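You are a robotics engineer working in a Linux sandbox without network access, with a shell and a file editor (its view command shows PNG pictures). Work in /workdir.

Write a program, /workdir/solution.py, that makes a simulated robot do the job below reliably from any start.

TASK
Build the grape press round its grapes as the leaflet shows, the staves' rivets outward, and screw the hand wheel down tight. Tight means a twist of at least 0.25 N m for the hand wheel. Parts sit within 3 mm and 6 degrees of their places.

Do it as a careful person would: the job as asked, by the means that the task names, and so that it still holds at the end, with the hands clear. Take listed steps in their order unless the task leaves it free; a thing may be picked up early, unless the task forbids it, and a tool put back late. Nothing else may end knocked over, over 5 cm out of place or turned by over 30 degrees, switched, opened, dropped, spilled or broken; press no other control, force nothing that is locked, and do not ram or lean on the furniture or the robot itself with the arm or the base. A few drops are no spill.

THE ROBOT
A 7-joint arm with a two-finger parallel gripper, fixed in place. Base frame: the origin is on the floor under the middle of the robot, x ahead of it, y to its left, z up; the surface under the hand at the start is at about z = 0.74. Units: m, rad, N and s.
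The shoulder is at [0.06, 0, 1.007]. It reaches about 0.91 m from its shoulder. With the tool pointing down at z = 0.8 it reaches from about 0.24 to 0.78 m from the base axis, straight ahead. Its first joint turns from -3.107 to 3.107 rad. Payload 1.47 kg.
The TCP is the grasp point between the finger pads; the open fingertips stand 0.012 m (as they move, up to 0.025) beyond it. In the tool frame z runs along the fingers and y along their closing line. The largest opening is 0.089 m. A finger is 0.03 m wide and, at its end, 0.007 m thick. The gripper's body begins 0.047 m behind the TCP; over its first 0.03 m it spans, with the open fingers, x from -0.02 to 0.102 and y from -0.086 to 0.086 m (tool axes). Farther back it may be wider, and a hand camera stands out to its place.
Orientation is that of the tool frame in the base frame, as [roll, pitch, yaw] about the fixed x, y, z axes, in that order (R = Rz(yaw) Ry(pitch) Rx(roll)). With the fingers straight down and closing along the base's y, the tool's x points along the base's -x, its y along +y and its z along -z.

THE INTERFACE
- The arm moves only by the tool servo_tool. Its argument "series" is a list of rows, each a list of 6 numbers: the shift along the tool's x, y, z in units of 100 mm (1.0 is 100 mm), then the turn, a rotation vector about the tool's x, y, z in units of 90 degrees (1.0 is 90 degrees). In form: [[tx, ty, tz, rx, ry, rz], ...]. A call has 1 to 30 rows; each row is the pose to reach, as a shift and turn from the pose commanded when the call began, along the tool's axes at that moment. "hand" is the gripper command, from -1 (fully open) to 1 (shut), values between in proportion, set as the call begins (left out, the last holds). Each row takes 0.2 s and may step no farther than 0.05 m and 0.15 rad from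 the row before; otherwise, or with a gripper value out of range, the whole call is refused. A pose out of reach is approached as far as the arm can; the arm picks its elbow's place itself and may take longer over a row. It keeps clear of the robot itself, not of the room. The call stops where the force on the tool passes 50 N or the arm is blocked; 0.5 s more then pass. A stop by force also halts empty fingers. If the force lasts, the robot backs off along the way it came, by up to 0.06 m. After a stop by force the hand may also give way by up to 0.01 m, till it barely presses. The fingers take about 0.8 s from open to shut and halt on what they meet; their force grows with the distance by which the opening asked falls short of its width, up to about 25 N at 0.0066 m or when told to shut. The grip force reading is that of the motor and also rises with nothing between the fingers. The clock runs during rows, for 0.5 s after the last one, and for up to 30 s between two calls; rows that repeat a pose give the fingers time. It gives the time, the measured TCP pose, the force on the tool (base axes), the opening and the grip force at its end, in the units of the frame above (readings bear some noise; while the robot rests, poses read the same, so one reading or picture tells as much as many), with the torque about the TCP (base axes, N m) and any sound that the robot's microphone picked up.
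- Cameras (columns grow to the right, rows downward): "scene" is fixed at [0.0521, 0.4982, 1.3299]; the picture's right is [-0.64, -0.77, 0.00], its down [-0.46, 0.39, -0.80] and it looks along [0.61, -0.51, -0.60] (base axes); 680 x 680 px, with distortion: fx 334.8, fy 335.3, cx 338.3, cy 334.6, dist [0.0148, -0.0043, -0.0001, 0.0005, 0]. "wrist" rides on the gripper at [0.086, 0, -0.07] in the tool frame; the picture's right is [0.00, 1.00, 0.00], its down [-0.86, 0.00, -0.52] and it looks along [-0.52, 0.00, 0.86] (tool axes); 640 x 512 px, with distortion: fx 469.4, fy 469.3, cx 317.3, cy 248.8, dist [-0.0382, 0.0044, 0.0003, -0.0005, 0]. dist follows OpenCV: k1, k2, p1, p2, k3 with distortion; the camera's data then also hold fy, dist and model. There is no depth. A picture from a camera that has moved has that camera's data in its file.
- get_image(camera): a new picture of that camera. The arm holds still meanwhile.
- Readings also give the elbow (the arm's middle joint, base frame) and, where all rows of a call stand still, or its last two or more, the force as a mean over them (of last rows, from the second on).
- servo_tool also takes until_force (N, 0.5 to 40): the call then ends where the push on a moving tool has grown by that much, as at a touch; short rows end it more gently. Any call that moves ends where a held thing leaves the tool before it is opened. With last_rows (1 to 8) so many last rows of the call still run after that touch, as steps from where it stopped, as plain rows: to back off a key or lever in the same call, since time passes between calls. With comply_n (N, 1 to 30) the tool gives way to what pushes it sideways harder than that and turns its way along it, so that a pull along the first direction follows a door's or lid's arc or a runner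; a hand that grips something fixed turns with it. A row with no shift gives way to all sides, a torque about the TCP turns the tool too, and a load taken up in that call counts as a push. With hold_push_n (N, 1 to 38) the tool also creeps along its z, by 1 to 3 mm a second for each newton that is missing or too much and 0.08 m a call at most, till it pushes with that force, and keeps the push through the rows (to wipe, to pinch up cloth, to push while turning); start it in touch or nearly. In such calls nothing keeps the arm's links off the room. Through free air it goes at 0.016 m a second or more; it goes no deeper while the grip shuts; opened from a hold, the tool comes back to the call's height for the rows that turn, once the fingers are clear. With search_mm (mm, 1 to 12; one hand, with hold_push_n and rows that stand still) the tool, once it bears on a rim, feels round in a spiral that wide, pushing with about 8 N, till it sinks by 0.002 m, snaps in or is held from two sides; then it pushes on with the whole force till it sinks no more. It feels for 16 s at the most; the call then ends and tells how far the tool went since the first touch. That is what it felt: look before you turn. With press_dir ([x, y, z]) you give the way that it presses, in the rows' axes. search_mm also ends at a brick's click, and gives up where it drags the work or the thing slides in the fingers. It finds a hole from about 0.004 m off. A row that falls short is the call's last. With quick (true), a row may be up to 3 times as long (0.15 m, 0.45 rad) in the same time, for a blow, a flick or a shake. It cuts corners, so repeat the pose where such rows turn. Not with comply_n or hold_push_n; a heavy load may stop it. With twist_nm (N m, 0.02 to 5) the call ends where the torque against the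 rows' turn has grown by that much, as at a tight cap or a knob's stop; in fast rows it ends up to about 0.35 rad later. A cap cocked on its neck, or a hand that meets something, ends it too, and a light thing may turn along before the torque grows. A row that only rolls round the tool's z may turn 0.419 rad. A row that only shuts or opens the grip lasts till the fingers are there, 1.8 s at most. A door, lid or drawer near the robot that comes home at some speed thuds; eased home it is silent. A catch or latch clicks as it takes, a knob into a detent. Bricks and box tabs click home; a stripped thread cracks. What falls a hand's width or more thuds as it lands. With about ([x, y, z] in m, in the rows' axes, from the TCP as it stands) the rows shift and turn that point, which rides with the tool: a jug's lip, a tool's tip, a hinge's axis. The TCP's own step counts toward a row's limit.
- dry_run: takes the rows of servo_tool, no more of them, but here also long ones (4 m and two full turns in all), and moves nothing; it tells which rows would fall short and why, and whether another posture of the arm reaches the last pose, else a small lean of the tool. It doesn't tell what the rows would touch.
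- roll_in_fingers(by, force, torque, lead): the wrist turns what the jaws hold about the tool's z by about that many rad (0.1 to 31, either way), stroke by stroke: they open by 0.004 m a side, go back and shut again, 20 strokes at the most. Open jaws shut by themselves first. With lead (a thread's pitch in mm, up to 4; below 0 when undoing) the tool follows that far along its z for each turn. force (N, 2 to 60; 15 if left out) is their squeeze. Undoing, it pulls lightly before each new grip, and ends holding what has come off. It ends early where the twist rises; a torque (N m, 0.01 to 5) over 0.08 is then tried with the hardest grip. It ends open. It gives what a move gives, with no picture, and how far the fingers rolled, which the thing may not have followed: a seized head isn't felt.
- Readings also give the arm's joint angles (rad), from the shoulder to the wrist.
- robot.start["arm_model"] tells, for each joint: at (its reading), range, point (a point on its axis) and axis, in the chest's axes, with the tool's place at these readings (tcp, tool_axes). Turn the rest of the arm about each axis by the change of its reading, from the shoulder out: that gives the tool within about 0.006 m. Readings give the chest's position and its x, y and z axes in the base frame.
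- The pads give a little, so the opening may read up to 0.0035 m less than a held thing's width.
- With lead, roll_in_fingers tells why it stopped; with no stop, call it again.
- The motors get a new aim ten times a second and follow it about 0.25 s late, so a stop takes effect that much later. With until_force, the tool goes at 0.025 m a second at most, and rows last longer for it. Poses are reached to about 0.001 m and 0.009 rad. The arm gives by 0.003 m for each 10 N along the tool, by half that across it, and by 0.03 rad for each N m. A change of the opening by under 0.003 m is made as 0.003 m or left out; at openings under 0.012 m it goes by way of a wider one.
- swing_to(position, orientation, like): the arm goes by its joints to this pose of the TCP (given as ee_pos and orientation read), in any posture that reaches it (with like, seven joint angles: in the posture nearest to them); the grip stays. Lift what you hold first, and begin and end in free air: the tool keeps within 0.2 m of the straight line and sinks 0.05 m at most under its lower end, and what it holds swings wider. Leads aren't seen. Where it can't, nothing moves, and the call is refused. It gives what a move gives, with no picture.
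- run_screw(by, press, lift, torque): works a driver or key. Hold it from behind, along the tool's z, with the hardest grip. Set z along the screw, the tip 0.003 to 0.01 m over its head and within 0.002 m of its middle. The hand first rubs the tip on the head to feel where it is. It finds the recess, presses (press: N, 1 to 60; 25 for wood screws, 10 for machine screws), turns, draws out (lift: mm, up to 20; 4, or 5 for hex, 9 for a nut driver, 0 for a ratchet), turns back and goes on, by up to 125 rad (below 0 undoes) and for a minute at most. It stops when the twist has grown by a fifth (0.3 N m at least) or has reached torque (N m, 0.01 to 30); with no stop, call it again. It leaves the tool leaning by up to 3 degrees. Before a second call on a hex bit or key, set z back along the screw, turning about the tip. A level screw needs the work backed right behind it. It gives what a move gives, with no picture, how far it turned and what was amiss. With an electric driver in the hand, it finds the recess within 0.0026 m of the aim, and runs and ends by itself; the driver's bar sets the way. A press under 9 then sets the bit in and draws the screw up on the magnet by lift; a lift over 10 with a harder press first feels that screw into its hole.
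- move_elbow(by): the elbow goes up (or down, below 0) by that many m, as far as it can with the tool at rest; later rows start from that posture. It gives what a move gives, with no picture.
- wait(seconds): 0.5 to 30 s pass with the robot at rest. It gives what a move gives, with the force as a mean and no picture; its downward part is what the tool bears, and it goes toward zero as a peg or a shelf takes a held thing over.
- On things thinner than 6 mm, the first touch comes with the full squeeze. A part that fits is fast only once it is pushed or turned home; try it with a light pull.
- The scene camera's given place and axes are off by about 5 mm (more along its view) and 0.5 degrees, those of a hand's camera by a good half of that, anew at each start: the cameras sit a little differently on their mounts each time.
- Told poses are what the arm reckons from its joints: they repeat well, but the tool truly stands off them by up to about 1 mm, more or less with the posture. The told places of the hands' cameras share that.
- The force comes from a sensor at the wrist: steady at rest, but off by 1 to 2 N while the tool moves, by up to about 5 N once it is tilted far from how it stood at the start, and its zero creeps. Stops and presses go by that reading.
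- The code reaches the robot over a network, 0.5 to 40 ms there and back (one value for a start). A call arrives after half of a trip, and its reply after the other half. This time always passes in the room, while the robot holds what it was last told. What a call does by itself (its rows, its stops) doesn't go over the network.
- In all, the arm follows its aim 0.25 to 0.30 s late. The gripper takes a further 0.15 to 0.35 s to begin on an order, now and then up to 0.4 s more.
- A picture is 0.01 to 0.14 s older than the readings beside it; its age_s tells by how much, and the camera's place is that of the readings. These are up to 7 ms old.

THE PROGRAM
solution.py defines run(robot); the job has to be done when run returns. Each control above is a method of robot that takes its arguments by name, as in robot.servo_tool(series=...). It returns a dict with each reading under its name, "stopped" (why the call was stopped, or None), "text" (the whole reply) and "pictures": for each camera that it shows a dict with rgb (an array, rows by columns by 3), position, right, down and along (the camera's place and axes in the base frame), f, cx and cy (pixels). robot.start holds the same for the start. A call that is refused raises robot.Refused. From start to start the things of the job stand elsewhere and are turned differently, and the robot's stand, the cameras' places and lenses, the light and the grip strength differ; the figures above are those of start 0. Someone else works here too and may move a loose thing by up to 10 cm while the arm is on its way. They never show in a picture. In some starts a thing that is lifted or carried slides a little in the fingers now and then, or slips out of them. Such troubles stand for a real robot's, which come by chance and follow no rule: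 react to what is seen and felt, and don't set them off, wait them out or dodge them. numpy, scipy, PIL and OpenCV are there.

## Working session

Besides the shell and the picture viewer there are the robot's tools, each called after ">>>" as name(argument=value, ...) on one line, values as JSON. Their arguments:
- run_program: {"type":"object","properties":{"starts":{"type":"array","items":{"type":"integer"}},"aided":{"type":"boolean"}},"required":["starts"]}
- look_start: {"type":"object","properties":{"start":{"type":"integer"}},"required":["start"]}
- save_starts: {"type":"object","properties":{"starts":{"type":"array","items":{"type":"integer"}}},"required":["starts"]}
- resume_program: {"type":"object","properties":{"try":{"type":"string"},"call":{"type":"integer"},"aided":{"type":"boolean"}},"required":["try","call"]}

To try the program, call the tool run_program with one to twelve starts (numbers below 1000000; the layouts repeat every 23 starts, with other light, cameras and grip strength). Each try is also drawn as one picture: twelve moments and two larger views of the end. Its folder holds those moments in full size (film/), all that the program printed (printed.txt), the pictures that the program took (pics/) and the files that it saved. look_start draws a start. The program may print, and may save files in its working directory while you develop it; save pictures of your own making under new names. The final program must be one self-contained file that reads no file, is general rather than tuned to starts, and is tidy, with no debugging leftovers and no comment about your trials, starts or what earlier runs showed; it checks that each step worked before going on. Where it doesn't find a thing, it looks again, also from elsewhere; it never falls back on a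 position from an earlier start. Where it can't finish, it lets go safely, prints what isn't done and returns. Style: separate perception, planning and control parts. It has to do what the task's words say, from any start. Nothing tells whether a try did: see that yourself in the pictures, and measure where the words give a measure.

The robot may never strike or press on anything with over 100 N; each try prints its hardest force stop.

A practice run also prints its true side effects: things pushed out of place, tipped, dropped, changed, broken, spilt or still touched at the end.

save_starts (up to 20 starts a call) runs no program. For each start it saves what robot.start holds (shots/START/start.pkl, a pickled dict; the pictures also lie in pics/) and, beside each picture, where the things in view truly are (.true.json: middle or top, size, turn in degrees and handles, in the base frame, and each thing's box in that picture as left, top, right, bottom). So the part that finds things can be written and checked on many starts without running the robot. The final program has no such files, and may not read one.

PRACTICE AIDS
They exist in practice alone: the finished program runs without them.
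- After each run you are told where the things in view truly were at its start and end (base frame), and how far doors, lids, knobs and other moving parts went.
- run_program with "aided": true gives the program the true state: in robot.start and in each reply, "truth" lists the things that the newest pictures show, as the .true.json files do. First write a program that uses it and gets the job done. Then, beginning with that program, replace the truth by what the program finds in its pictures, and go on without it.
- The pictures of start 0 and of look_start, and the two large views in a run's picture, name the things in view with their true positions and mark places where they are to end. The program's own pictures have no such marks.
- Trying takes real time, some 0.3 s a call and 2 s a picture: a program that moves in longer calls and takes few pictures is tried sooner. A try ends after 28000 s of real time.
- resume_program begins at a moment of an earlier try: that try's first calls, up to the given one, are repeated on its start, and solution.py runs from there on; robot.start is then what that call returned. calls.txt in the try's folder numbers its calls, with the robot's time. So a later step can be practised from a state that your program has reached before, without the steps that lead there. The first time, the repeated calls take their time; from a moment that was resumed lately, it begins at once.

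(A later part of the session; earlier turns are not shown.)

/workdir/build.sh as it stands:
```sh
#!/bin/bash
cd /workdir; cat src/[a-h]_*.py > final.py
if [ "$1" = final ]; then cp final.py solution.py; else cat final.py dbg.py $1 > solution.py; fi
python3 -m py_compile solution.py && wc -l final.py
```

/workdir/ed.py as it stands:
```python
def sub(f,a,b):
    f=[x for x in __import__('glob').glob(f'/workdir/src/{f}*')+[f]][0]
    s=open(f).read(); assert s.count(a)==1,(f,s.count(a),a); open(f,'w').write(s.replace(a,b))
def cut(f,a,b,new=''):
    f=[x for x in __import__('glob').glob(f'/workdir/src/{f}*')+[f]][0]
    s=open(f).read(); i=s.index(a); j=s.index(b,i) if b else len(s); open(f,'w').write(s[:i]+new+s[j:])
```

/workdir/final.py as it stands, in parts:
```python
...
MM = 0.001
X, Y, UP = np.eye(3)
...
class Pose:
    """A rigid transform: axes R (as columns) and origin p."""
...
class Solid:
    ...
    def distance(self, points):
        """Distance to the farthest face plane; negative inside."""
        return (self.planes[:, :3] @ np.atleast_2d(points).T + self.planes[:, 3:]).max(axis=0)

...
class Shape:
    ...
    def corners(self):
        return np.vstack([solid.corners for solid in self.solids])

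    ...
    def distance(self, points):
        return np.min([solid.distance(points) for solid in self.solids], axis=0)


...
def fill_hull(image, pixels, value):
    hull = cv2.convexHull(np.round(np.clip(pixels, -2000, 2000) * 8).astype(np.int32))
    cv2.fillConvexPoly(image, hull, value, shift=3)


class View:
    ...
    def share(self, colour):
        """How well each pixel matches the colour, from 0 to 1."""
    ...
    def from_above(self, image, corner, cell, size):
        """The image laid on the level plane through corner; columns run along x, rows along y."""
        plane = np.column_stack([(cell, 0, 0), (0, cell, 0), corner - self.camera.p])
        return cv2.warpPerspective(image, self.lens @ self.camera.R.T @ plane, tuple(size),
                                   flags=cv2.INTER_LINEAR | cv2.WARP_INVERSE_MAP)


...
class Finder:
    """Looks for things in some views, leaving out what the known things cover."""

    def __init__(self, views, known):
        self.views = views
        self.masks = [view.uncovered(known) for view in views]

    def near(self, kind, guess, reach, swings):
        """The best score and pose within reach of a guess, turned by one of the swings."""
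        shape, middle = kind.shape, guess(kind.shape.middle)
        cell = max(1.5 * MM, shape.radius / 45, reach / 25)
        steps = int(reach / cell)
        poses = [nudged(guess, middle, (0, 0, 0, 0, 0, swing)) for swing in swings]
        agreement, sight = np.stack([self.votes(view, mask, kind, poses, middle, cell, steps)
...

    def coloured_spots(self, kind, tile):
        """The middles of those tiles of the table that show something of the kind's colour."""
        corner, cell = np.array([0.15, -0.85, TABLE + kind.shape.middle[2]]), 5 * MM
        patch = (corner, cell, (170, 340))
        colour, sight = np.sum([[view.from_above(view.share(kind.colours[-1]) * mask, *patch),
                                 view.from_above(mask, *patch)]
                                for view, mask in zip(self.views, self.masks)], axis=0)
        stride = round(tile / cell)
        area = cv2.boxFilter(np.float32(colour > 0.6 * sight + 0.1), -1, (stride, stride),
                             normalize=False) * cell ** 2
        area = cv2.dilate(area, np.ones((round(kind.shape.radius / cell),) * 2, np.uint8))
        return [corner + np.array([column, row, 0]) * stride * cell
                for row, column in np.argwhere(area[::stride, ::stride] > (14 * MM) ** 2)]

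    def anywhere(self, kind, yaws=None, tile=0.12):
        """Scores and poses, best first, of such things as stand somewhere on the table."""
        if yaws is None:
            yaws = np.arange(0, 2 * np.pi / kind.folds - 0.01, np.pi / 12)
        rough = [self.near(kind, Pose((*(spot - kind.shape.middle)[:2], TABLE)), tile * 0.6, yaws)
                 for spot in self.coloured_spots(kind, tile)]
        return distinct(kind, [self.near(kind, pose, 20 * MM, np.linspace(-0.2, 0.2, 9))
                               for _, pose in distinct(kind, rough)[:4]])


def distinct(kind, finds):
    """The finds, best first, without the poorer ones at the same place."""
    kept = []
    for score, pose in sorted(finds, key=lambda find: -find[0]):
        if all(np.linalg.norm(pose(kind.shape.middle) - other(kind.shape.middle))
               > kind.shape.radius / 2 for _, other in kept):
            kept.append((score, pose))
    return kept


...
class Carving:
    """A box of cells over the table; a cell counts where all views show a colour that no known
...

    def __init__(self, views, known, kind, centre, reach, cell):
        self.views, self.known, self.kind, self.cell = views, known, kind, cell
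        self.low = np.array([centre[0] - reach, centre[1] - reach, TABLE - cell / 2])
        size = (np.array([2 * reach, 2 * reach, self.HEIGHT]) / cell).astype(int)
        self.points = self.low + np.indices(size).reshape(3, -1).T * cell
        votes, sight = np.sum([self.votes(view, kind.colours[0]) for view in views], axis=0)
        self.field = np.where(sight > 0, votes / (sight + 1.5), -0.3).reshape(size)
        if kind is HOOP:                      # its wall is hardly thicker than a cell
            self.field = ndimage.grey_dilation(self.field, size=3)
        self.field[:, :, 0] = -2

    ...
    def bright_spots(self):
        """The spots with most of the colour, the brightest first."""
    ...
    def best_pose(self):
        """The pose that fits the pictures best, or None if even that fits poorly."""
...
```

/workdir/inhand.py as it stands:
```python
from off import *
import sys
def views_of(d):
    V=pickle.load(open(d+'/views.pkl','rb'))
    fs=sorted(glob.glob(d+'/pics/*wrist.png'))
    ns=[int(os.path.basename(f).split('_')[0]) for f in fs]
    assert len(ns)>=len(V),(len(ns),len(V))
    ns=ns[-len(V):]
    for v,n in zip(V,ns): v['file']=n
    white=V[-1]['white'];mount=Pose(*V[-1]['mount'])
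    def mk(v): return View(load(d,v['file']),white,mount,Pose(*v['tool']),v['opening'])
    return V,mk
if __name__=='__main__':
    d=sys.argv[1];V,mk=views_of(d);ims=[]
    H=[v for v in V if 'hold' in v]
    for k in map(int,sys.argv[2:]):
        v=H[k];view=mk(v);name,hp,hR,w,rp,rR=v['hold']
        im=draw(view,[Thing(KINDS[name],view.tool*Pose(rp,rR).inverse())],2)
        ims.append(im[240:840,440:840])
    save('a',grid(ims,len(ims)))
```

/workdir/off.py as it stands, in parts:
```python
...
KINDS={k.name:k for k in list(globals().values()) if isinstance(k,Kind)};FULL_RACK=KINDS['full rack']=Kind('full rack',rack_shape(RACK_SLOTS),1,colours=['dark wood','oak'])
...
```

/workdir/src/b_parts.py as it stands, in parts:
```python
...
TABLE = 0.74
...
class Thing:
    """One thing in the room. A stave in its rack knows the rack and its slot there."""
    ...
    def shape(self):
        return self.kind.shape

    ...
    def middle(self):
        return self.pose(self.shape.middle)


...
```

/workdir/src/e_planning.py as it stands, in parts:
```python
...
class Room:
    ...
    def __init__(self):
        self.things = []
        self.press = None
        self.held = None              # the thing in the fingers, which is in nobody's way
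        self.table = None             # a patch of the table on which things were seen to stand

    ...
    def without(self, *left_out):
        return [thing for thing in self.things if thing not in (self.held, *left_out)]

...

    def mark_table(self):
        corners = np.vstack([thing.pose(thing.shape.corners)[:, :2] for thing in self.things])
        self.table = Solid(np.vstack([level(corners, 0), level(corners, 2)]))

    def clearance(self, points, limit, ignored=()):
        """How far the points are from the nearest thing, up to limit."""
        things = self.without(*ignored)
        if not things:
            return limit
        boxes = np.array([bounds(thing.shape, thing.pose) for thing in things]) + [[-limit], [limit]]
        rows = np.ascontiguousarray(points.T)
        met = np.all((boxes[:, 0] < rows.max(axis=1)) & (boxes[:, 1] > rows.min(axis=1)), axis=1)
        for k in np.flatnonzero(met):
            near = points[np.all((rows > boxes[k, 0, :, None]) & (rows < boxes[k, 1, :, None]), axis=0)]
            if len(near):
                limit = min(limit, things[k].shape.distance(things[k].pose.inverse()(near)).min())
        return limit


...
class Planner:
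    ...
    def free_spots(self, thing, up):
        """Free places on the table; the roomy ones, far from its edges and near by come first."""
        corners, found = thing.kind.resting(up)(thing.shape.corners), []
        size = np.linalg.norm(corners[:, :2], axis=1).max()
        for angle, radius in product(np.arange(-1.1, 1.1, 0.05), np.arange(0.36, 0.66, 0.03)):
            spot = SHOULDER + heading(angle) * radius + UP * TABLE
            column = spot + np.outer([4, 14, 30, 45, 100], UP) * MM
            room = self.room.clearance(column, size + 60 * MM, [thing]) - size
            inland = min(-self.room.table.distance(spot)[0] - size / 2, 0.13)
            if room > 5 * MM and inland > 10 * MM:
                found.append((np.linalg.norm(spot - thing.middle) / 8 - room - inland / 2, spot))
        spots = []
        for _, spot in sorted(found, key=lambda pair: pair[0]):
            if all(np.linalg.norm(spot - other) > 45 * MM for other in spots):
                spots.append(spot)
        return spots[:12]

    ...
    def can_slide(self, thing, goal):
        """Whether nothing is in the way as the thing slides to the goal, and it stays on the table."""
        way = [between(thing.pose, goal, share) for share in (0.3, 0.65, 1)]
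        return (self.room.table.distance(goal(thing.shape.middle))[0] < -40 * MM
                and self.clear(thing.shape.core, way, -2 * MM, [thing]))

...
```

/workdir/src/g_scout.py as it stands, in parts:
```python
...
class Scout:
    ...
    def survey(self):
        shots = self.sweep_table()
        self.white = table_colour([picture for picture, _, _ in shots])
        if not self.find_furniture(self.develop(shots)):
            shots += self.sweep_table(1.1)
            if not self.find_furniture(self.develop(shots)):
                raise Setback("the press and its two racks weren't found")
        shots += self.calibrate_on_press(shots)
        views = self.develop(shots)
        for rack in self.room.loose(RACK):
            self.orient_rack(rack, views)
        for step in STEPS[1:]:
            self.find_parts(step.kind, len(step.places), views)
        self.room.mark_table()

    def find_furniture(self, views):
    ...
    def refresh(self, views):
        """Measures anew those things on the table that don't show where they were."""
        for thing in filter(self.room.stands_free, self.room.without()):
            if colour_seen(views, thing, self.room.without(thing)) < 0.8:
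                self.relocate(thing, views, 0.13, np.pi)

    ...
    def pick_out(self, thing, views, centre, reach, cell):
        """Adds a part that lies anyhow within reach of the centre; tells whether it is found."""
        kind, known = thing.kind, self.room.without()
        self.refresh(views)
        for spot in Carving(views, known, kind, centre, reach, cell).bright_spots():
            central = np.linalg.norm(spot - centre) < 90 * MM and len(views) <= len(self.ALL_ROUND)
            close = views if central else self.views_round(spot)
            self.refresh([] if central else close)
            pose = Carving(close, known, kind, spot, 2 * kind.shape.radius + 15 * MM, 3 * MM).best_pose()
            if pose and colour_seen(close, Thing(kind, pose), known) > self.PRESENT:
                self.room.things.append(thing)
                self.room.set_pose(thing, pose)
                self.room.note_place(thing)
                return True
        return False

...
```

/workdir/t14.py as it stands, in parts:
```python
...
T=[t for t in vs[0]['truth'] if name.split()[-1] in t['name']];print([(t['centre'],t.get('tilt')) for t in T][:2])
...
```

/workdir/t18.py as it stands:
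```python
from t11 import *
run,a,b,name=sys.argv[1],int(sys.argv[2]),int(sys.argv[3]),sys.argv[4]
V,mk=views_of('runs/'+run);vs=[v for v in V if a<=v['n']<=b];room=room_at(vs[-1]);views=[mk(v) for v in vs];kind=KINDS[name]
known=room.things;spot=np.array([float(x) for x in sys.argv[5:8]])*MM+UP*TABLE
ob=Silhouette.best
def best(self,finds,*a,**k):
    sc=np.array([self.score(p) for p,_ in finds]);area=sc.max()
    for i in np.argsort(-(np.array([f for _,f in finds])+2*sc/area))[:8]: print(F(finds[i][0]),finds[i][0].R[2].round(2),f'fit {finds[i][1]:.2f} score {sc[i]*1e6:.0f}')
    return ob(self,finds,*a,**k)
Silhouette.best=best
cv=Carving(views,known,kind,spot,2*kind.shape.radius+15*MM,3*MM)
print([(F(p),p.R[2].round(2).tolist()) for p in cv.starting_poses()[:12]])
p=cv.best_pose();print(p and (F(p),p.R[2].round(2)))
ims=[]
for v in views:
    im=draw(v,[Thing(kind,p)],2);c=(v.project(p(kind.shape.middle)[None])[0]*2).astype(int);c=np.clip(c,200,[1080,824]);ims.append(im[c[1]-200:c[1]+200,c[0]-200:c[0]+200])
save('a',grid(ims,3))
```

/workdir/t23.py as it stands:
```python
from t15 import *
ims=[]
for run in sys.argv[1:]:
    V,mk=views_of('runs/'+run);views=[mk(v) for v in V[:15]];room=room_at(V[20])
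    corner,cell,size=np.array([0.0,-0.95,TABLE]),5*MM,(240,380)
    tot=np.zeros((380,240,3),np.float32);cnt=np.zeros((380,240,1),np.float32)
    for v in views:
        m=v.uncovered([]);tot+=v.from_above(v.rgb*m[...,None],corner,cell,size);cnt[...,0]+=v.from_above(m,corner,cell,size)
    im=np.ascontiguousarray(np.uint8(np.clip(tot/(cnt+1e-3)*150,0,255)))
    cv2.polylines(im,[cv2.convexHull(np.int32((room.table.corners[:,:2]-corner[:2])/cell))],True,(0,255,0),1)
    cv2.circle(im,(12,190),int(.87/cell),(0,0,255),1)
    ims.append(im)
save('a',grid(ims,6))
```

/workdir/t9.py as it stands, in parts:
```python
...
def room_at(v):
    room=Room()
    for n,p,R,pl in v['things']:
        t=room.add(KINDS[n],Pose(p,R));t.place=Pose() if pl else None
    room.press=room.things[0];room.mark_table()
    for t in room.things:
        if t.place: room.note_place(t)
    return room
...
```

View /workdir/v/a.png

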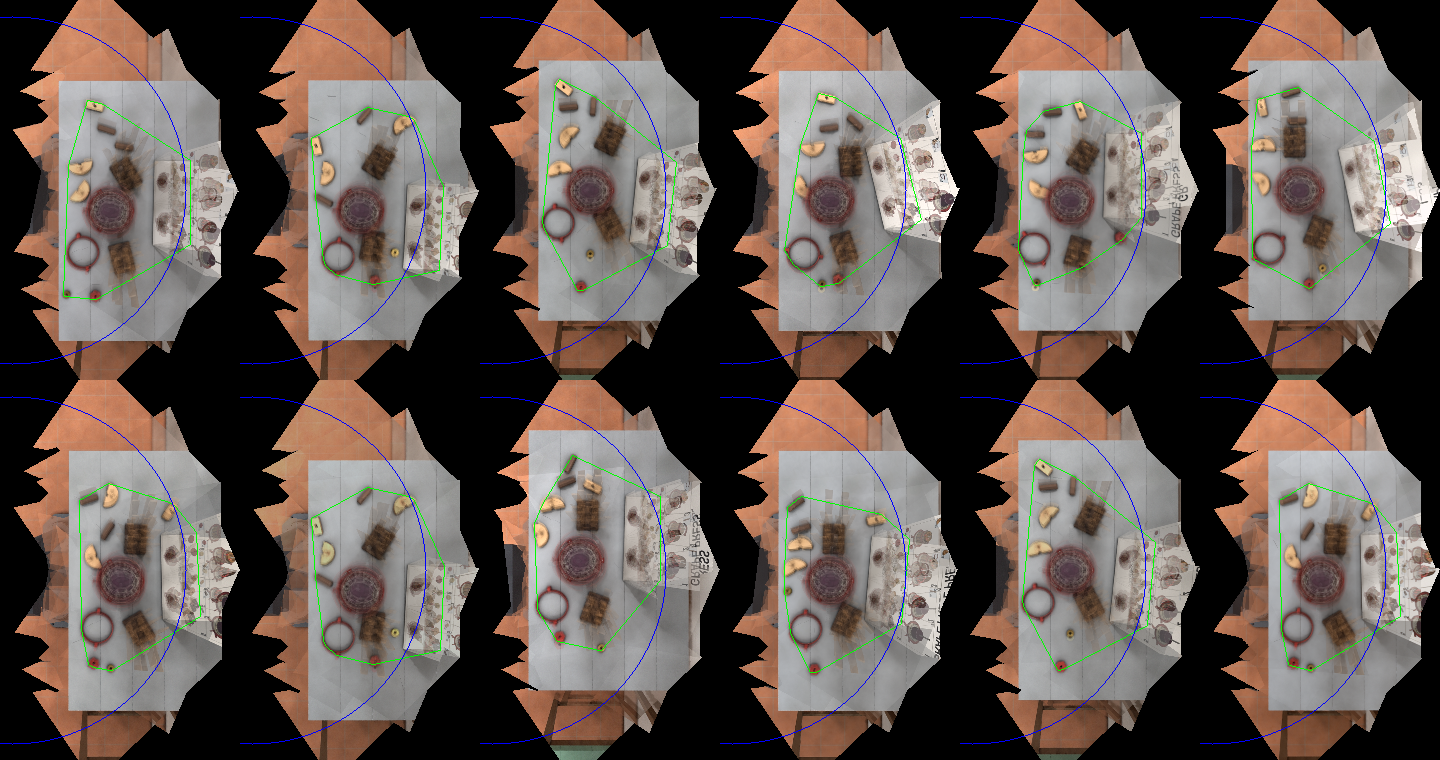

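```bash
cd /workdir && python3 - <<'EOF'
from ed import *
cut('c_','    def coloured_spots(self','    def anywhere(','''    def colour_map(self, colour, height):
        """Which cells of the level grid at that height show the colour in most views."""
        patch = (self.CORNER + UP * height, self.CELL, self.SIZE)
        shown, sight = np.sum([[view.from_above(view.share(colour) * mask, *patch),
                                view.from_above(mask, *patch)]
                               for view, mask in zip(self.views, self.masks)], axis=0)
        return shown > 0.6 * sight + 0.1

    def coloured_spots(self, kind, tile):
        """The middles of those tiles of the table that show something of the kind's colour."""
        cells, stride = self.colour_map(kind.colours[-1], kind.shape.middle[2]), round(tile / self.CELL)
        area = cv2.boxFilter(np.float32(cells), -1, (stride, stride), normalize=False) * self.CELL ** 2
        area = cv2.dilate(area, np.ones((round(kind.shape.radius / self.CELL),) * 2, np.uint8))
        return [self.CORNER + np.array([column, row, 0]) * stride * self.CELL
                for row, column in np.argwhere(area[::stride, ::stride] > (14 * MM) ** 2)]

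''')
sub('c_','''    """Looks for things in some views, leaving out what the known things cover."""

''','''    """Looks for things in some views, leaving out what the known things cover."""

    CORNER, CELL, SIZE = np.array([0.15, -0.85, TABLE]), 5 * MM, (170, 340)     # a grid over the table

''')
sub('c_','''def distinct(kind, finds):''','''class TableTop:
    """The table reaches as far as its bare colour is seen round the things that stand on it."""

    def __init__(self, views, things):
        top = np.uint8(ndimage.binary_opening(Finder(views, []).colour_map("ivory", 0.0), iterations=3))
        fill_hull(top, self.cells(np.vstack([thing.pose(thing.shape.corners) for thing in things])), 1)
        patches, _ = ndimage.label(ndimage.binary_closing(top, iterations=4))
        top = ndimage.binary_fill_holes(patches == np.argmax(np.bincount(patches[patches > 0])))
        self.distances = ndimage.distance_transform_edt(top) * Finder.CELL

    @staticmethod
    def cells(points):
        return (np.atleast_2d(points) - Finder.CORNER)[:, :2] / Finder.CELL

    def inland(self, points):
        """How far the points are from the table's edges; 0 beyond them."""
        return ndimage.map_coordinates(self.distances, self.cells(points).T[::-1], order=1)


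def distinct(kind, finds):''')
sub('c_','''    def __init__(self, views, known, kind, centre, reach, cell):''','''    def __init__(self, views, known, table, kind, centre, reach, cell):''')
sub('c_','''        self.field = np.where(sight > 0, votes / (sight + 1.5), -0.3).reshape(size)''',
'''        seen = (sight > 0) & (table.inland(self.points) > 0)
        self.field = np.where(seen, votes / (sight + 1.5), -0.3).reshape(size)''')
sub('e_','''        self.table = None             # a patch of the table on which things were seen to stand''','''        self.table = None''')
cut('e_','    def mark_table(self):','    def clearance(')
sub('e_','''            inland = min(-self.room.table.distance(spot)[0] - size / 2, 0.13)
            if room > 5 * MM and inland > 10 * MM:''','''            inland = min(self.room.table.inland(spot)[0] - size, 0.14)
            if room > 5 * MM and inland > 15 * MM:''')
sub('e_','''        return (self.room.table.distance(goal(thing.shape.middle))[0] < -40 * MM
''','''        return (self.room.table.inland(goal(thing.shape.middle))[0] > 55 * MM
''')
sub('g_','''        self.room.mark_table()
''','''        self.room.table = TableTop(views, self.room.things)
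''')
sub('g_','''        kind, known = thing.kind, self.room.without()
        self.refresh(views)
        for spot in Carving(views, known, kind, centre, reach, cell).bright_spots():''','''        kind, known, table = thing.kind, self.room.without(), self.room.table
        self.refresh(views)
        for spot in Carving(views, known, table, kind, centre, reach, cell).bright_spots():''')
sub('g_','''            pose = Carving(close, known, kind, spot, 2 * kind.shape.radius + 15 * MM, 3 * MM).best_pose()
''','''            span = 2 * kind.shape.radius + 15 * MM
            pose = Carving(close, known, table, kind, spot, span, 3 * MM).best_pose()
''')
sub('t9.py','room.press=room.things[0];room.mark_table()','room.press=room.things[0];room.table=v.get("table")')
sub('inhand.py','''    return V,mk
''','''    if len(V)>20:
        tt=TableTop([mk(v) for v in V[:15]],[Thing(KINDS[n],Pose(p,R)) for n,p,R,_ in V[20]['things']])
        for v in V: v['table']=tt
    return V,mk
''')
sub('t23.py','''cv2.polylines(im,[cv2.convexHull(np.int32((room.table.corners[:,:2]-corner[:2])/cell))],True,(0,255,0),1)''','''g=corner+np.dstack([*np.meshgrid(np.arange(240),np.arange(380)),np.zeros((380,240))]).reshape(-1,3)*cell;d=room.table.inland(g).reshape(380,240);im[(d>0)&(d<0.008)]=(0,255,0)''')
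EOF
sed -i 's/Carving(views,known,kind/Carving(views,known,room.table,kind/g' t14.py t18.py; ./build.sh final;  OMP_NUM_THREADS=1 python3 t23.py $(ls runs | grep ^029)
```

```text
2464 final.py
```

View /workdir/v/a.png

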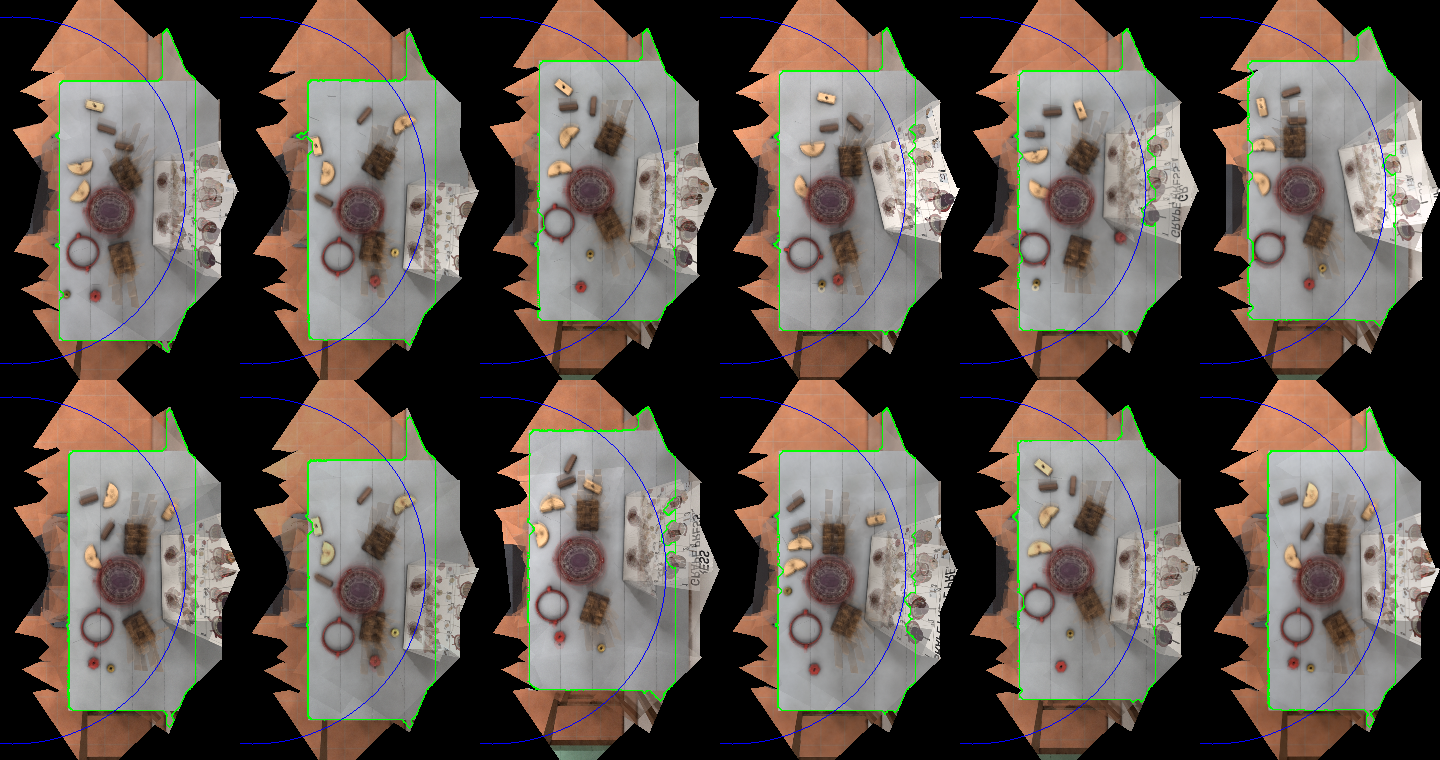

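```bash
cd /workdir && ./build.sh
```

```text
2464 final.py
```

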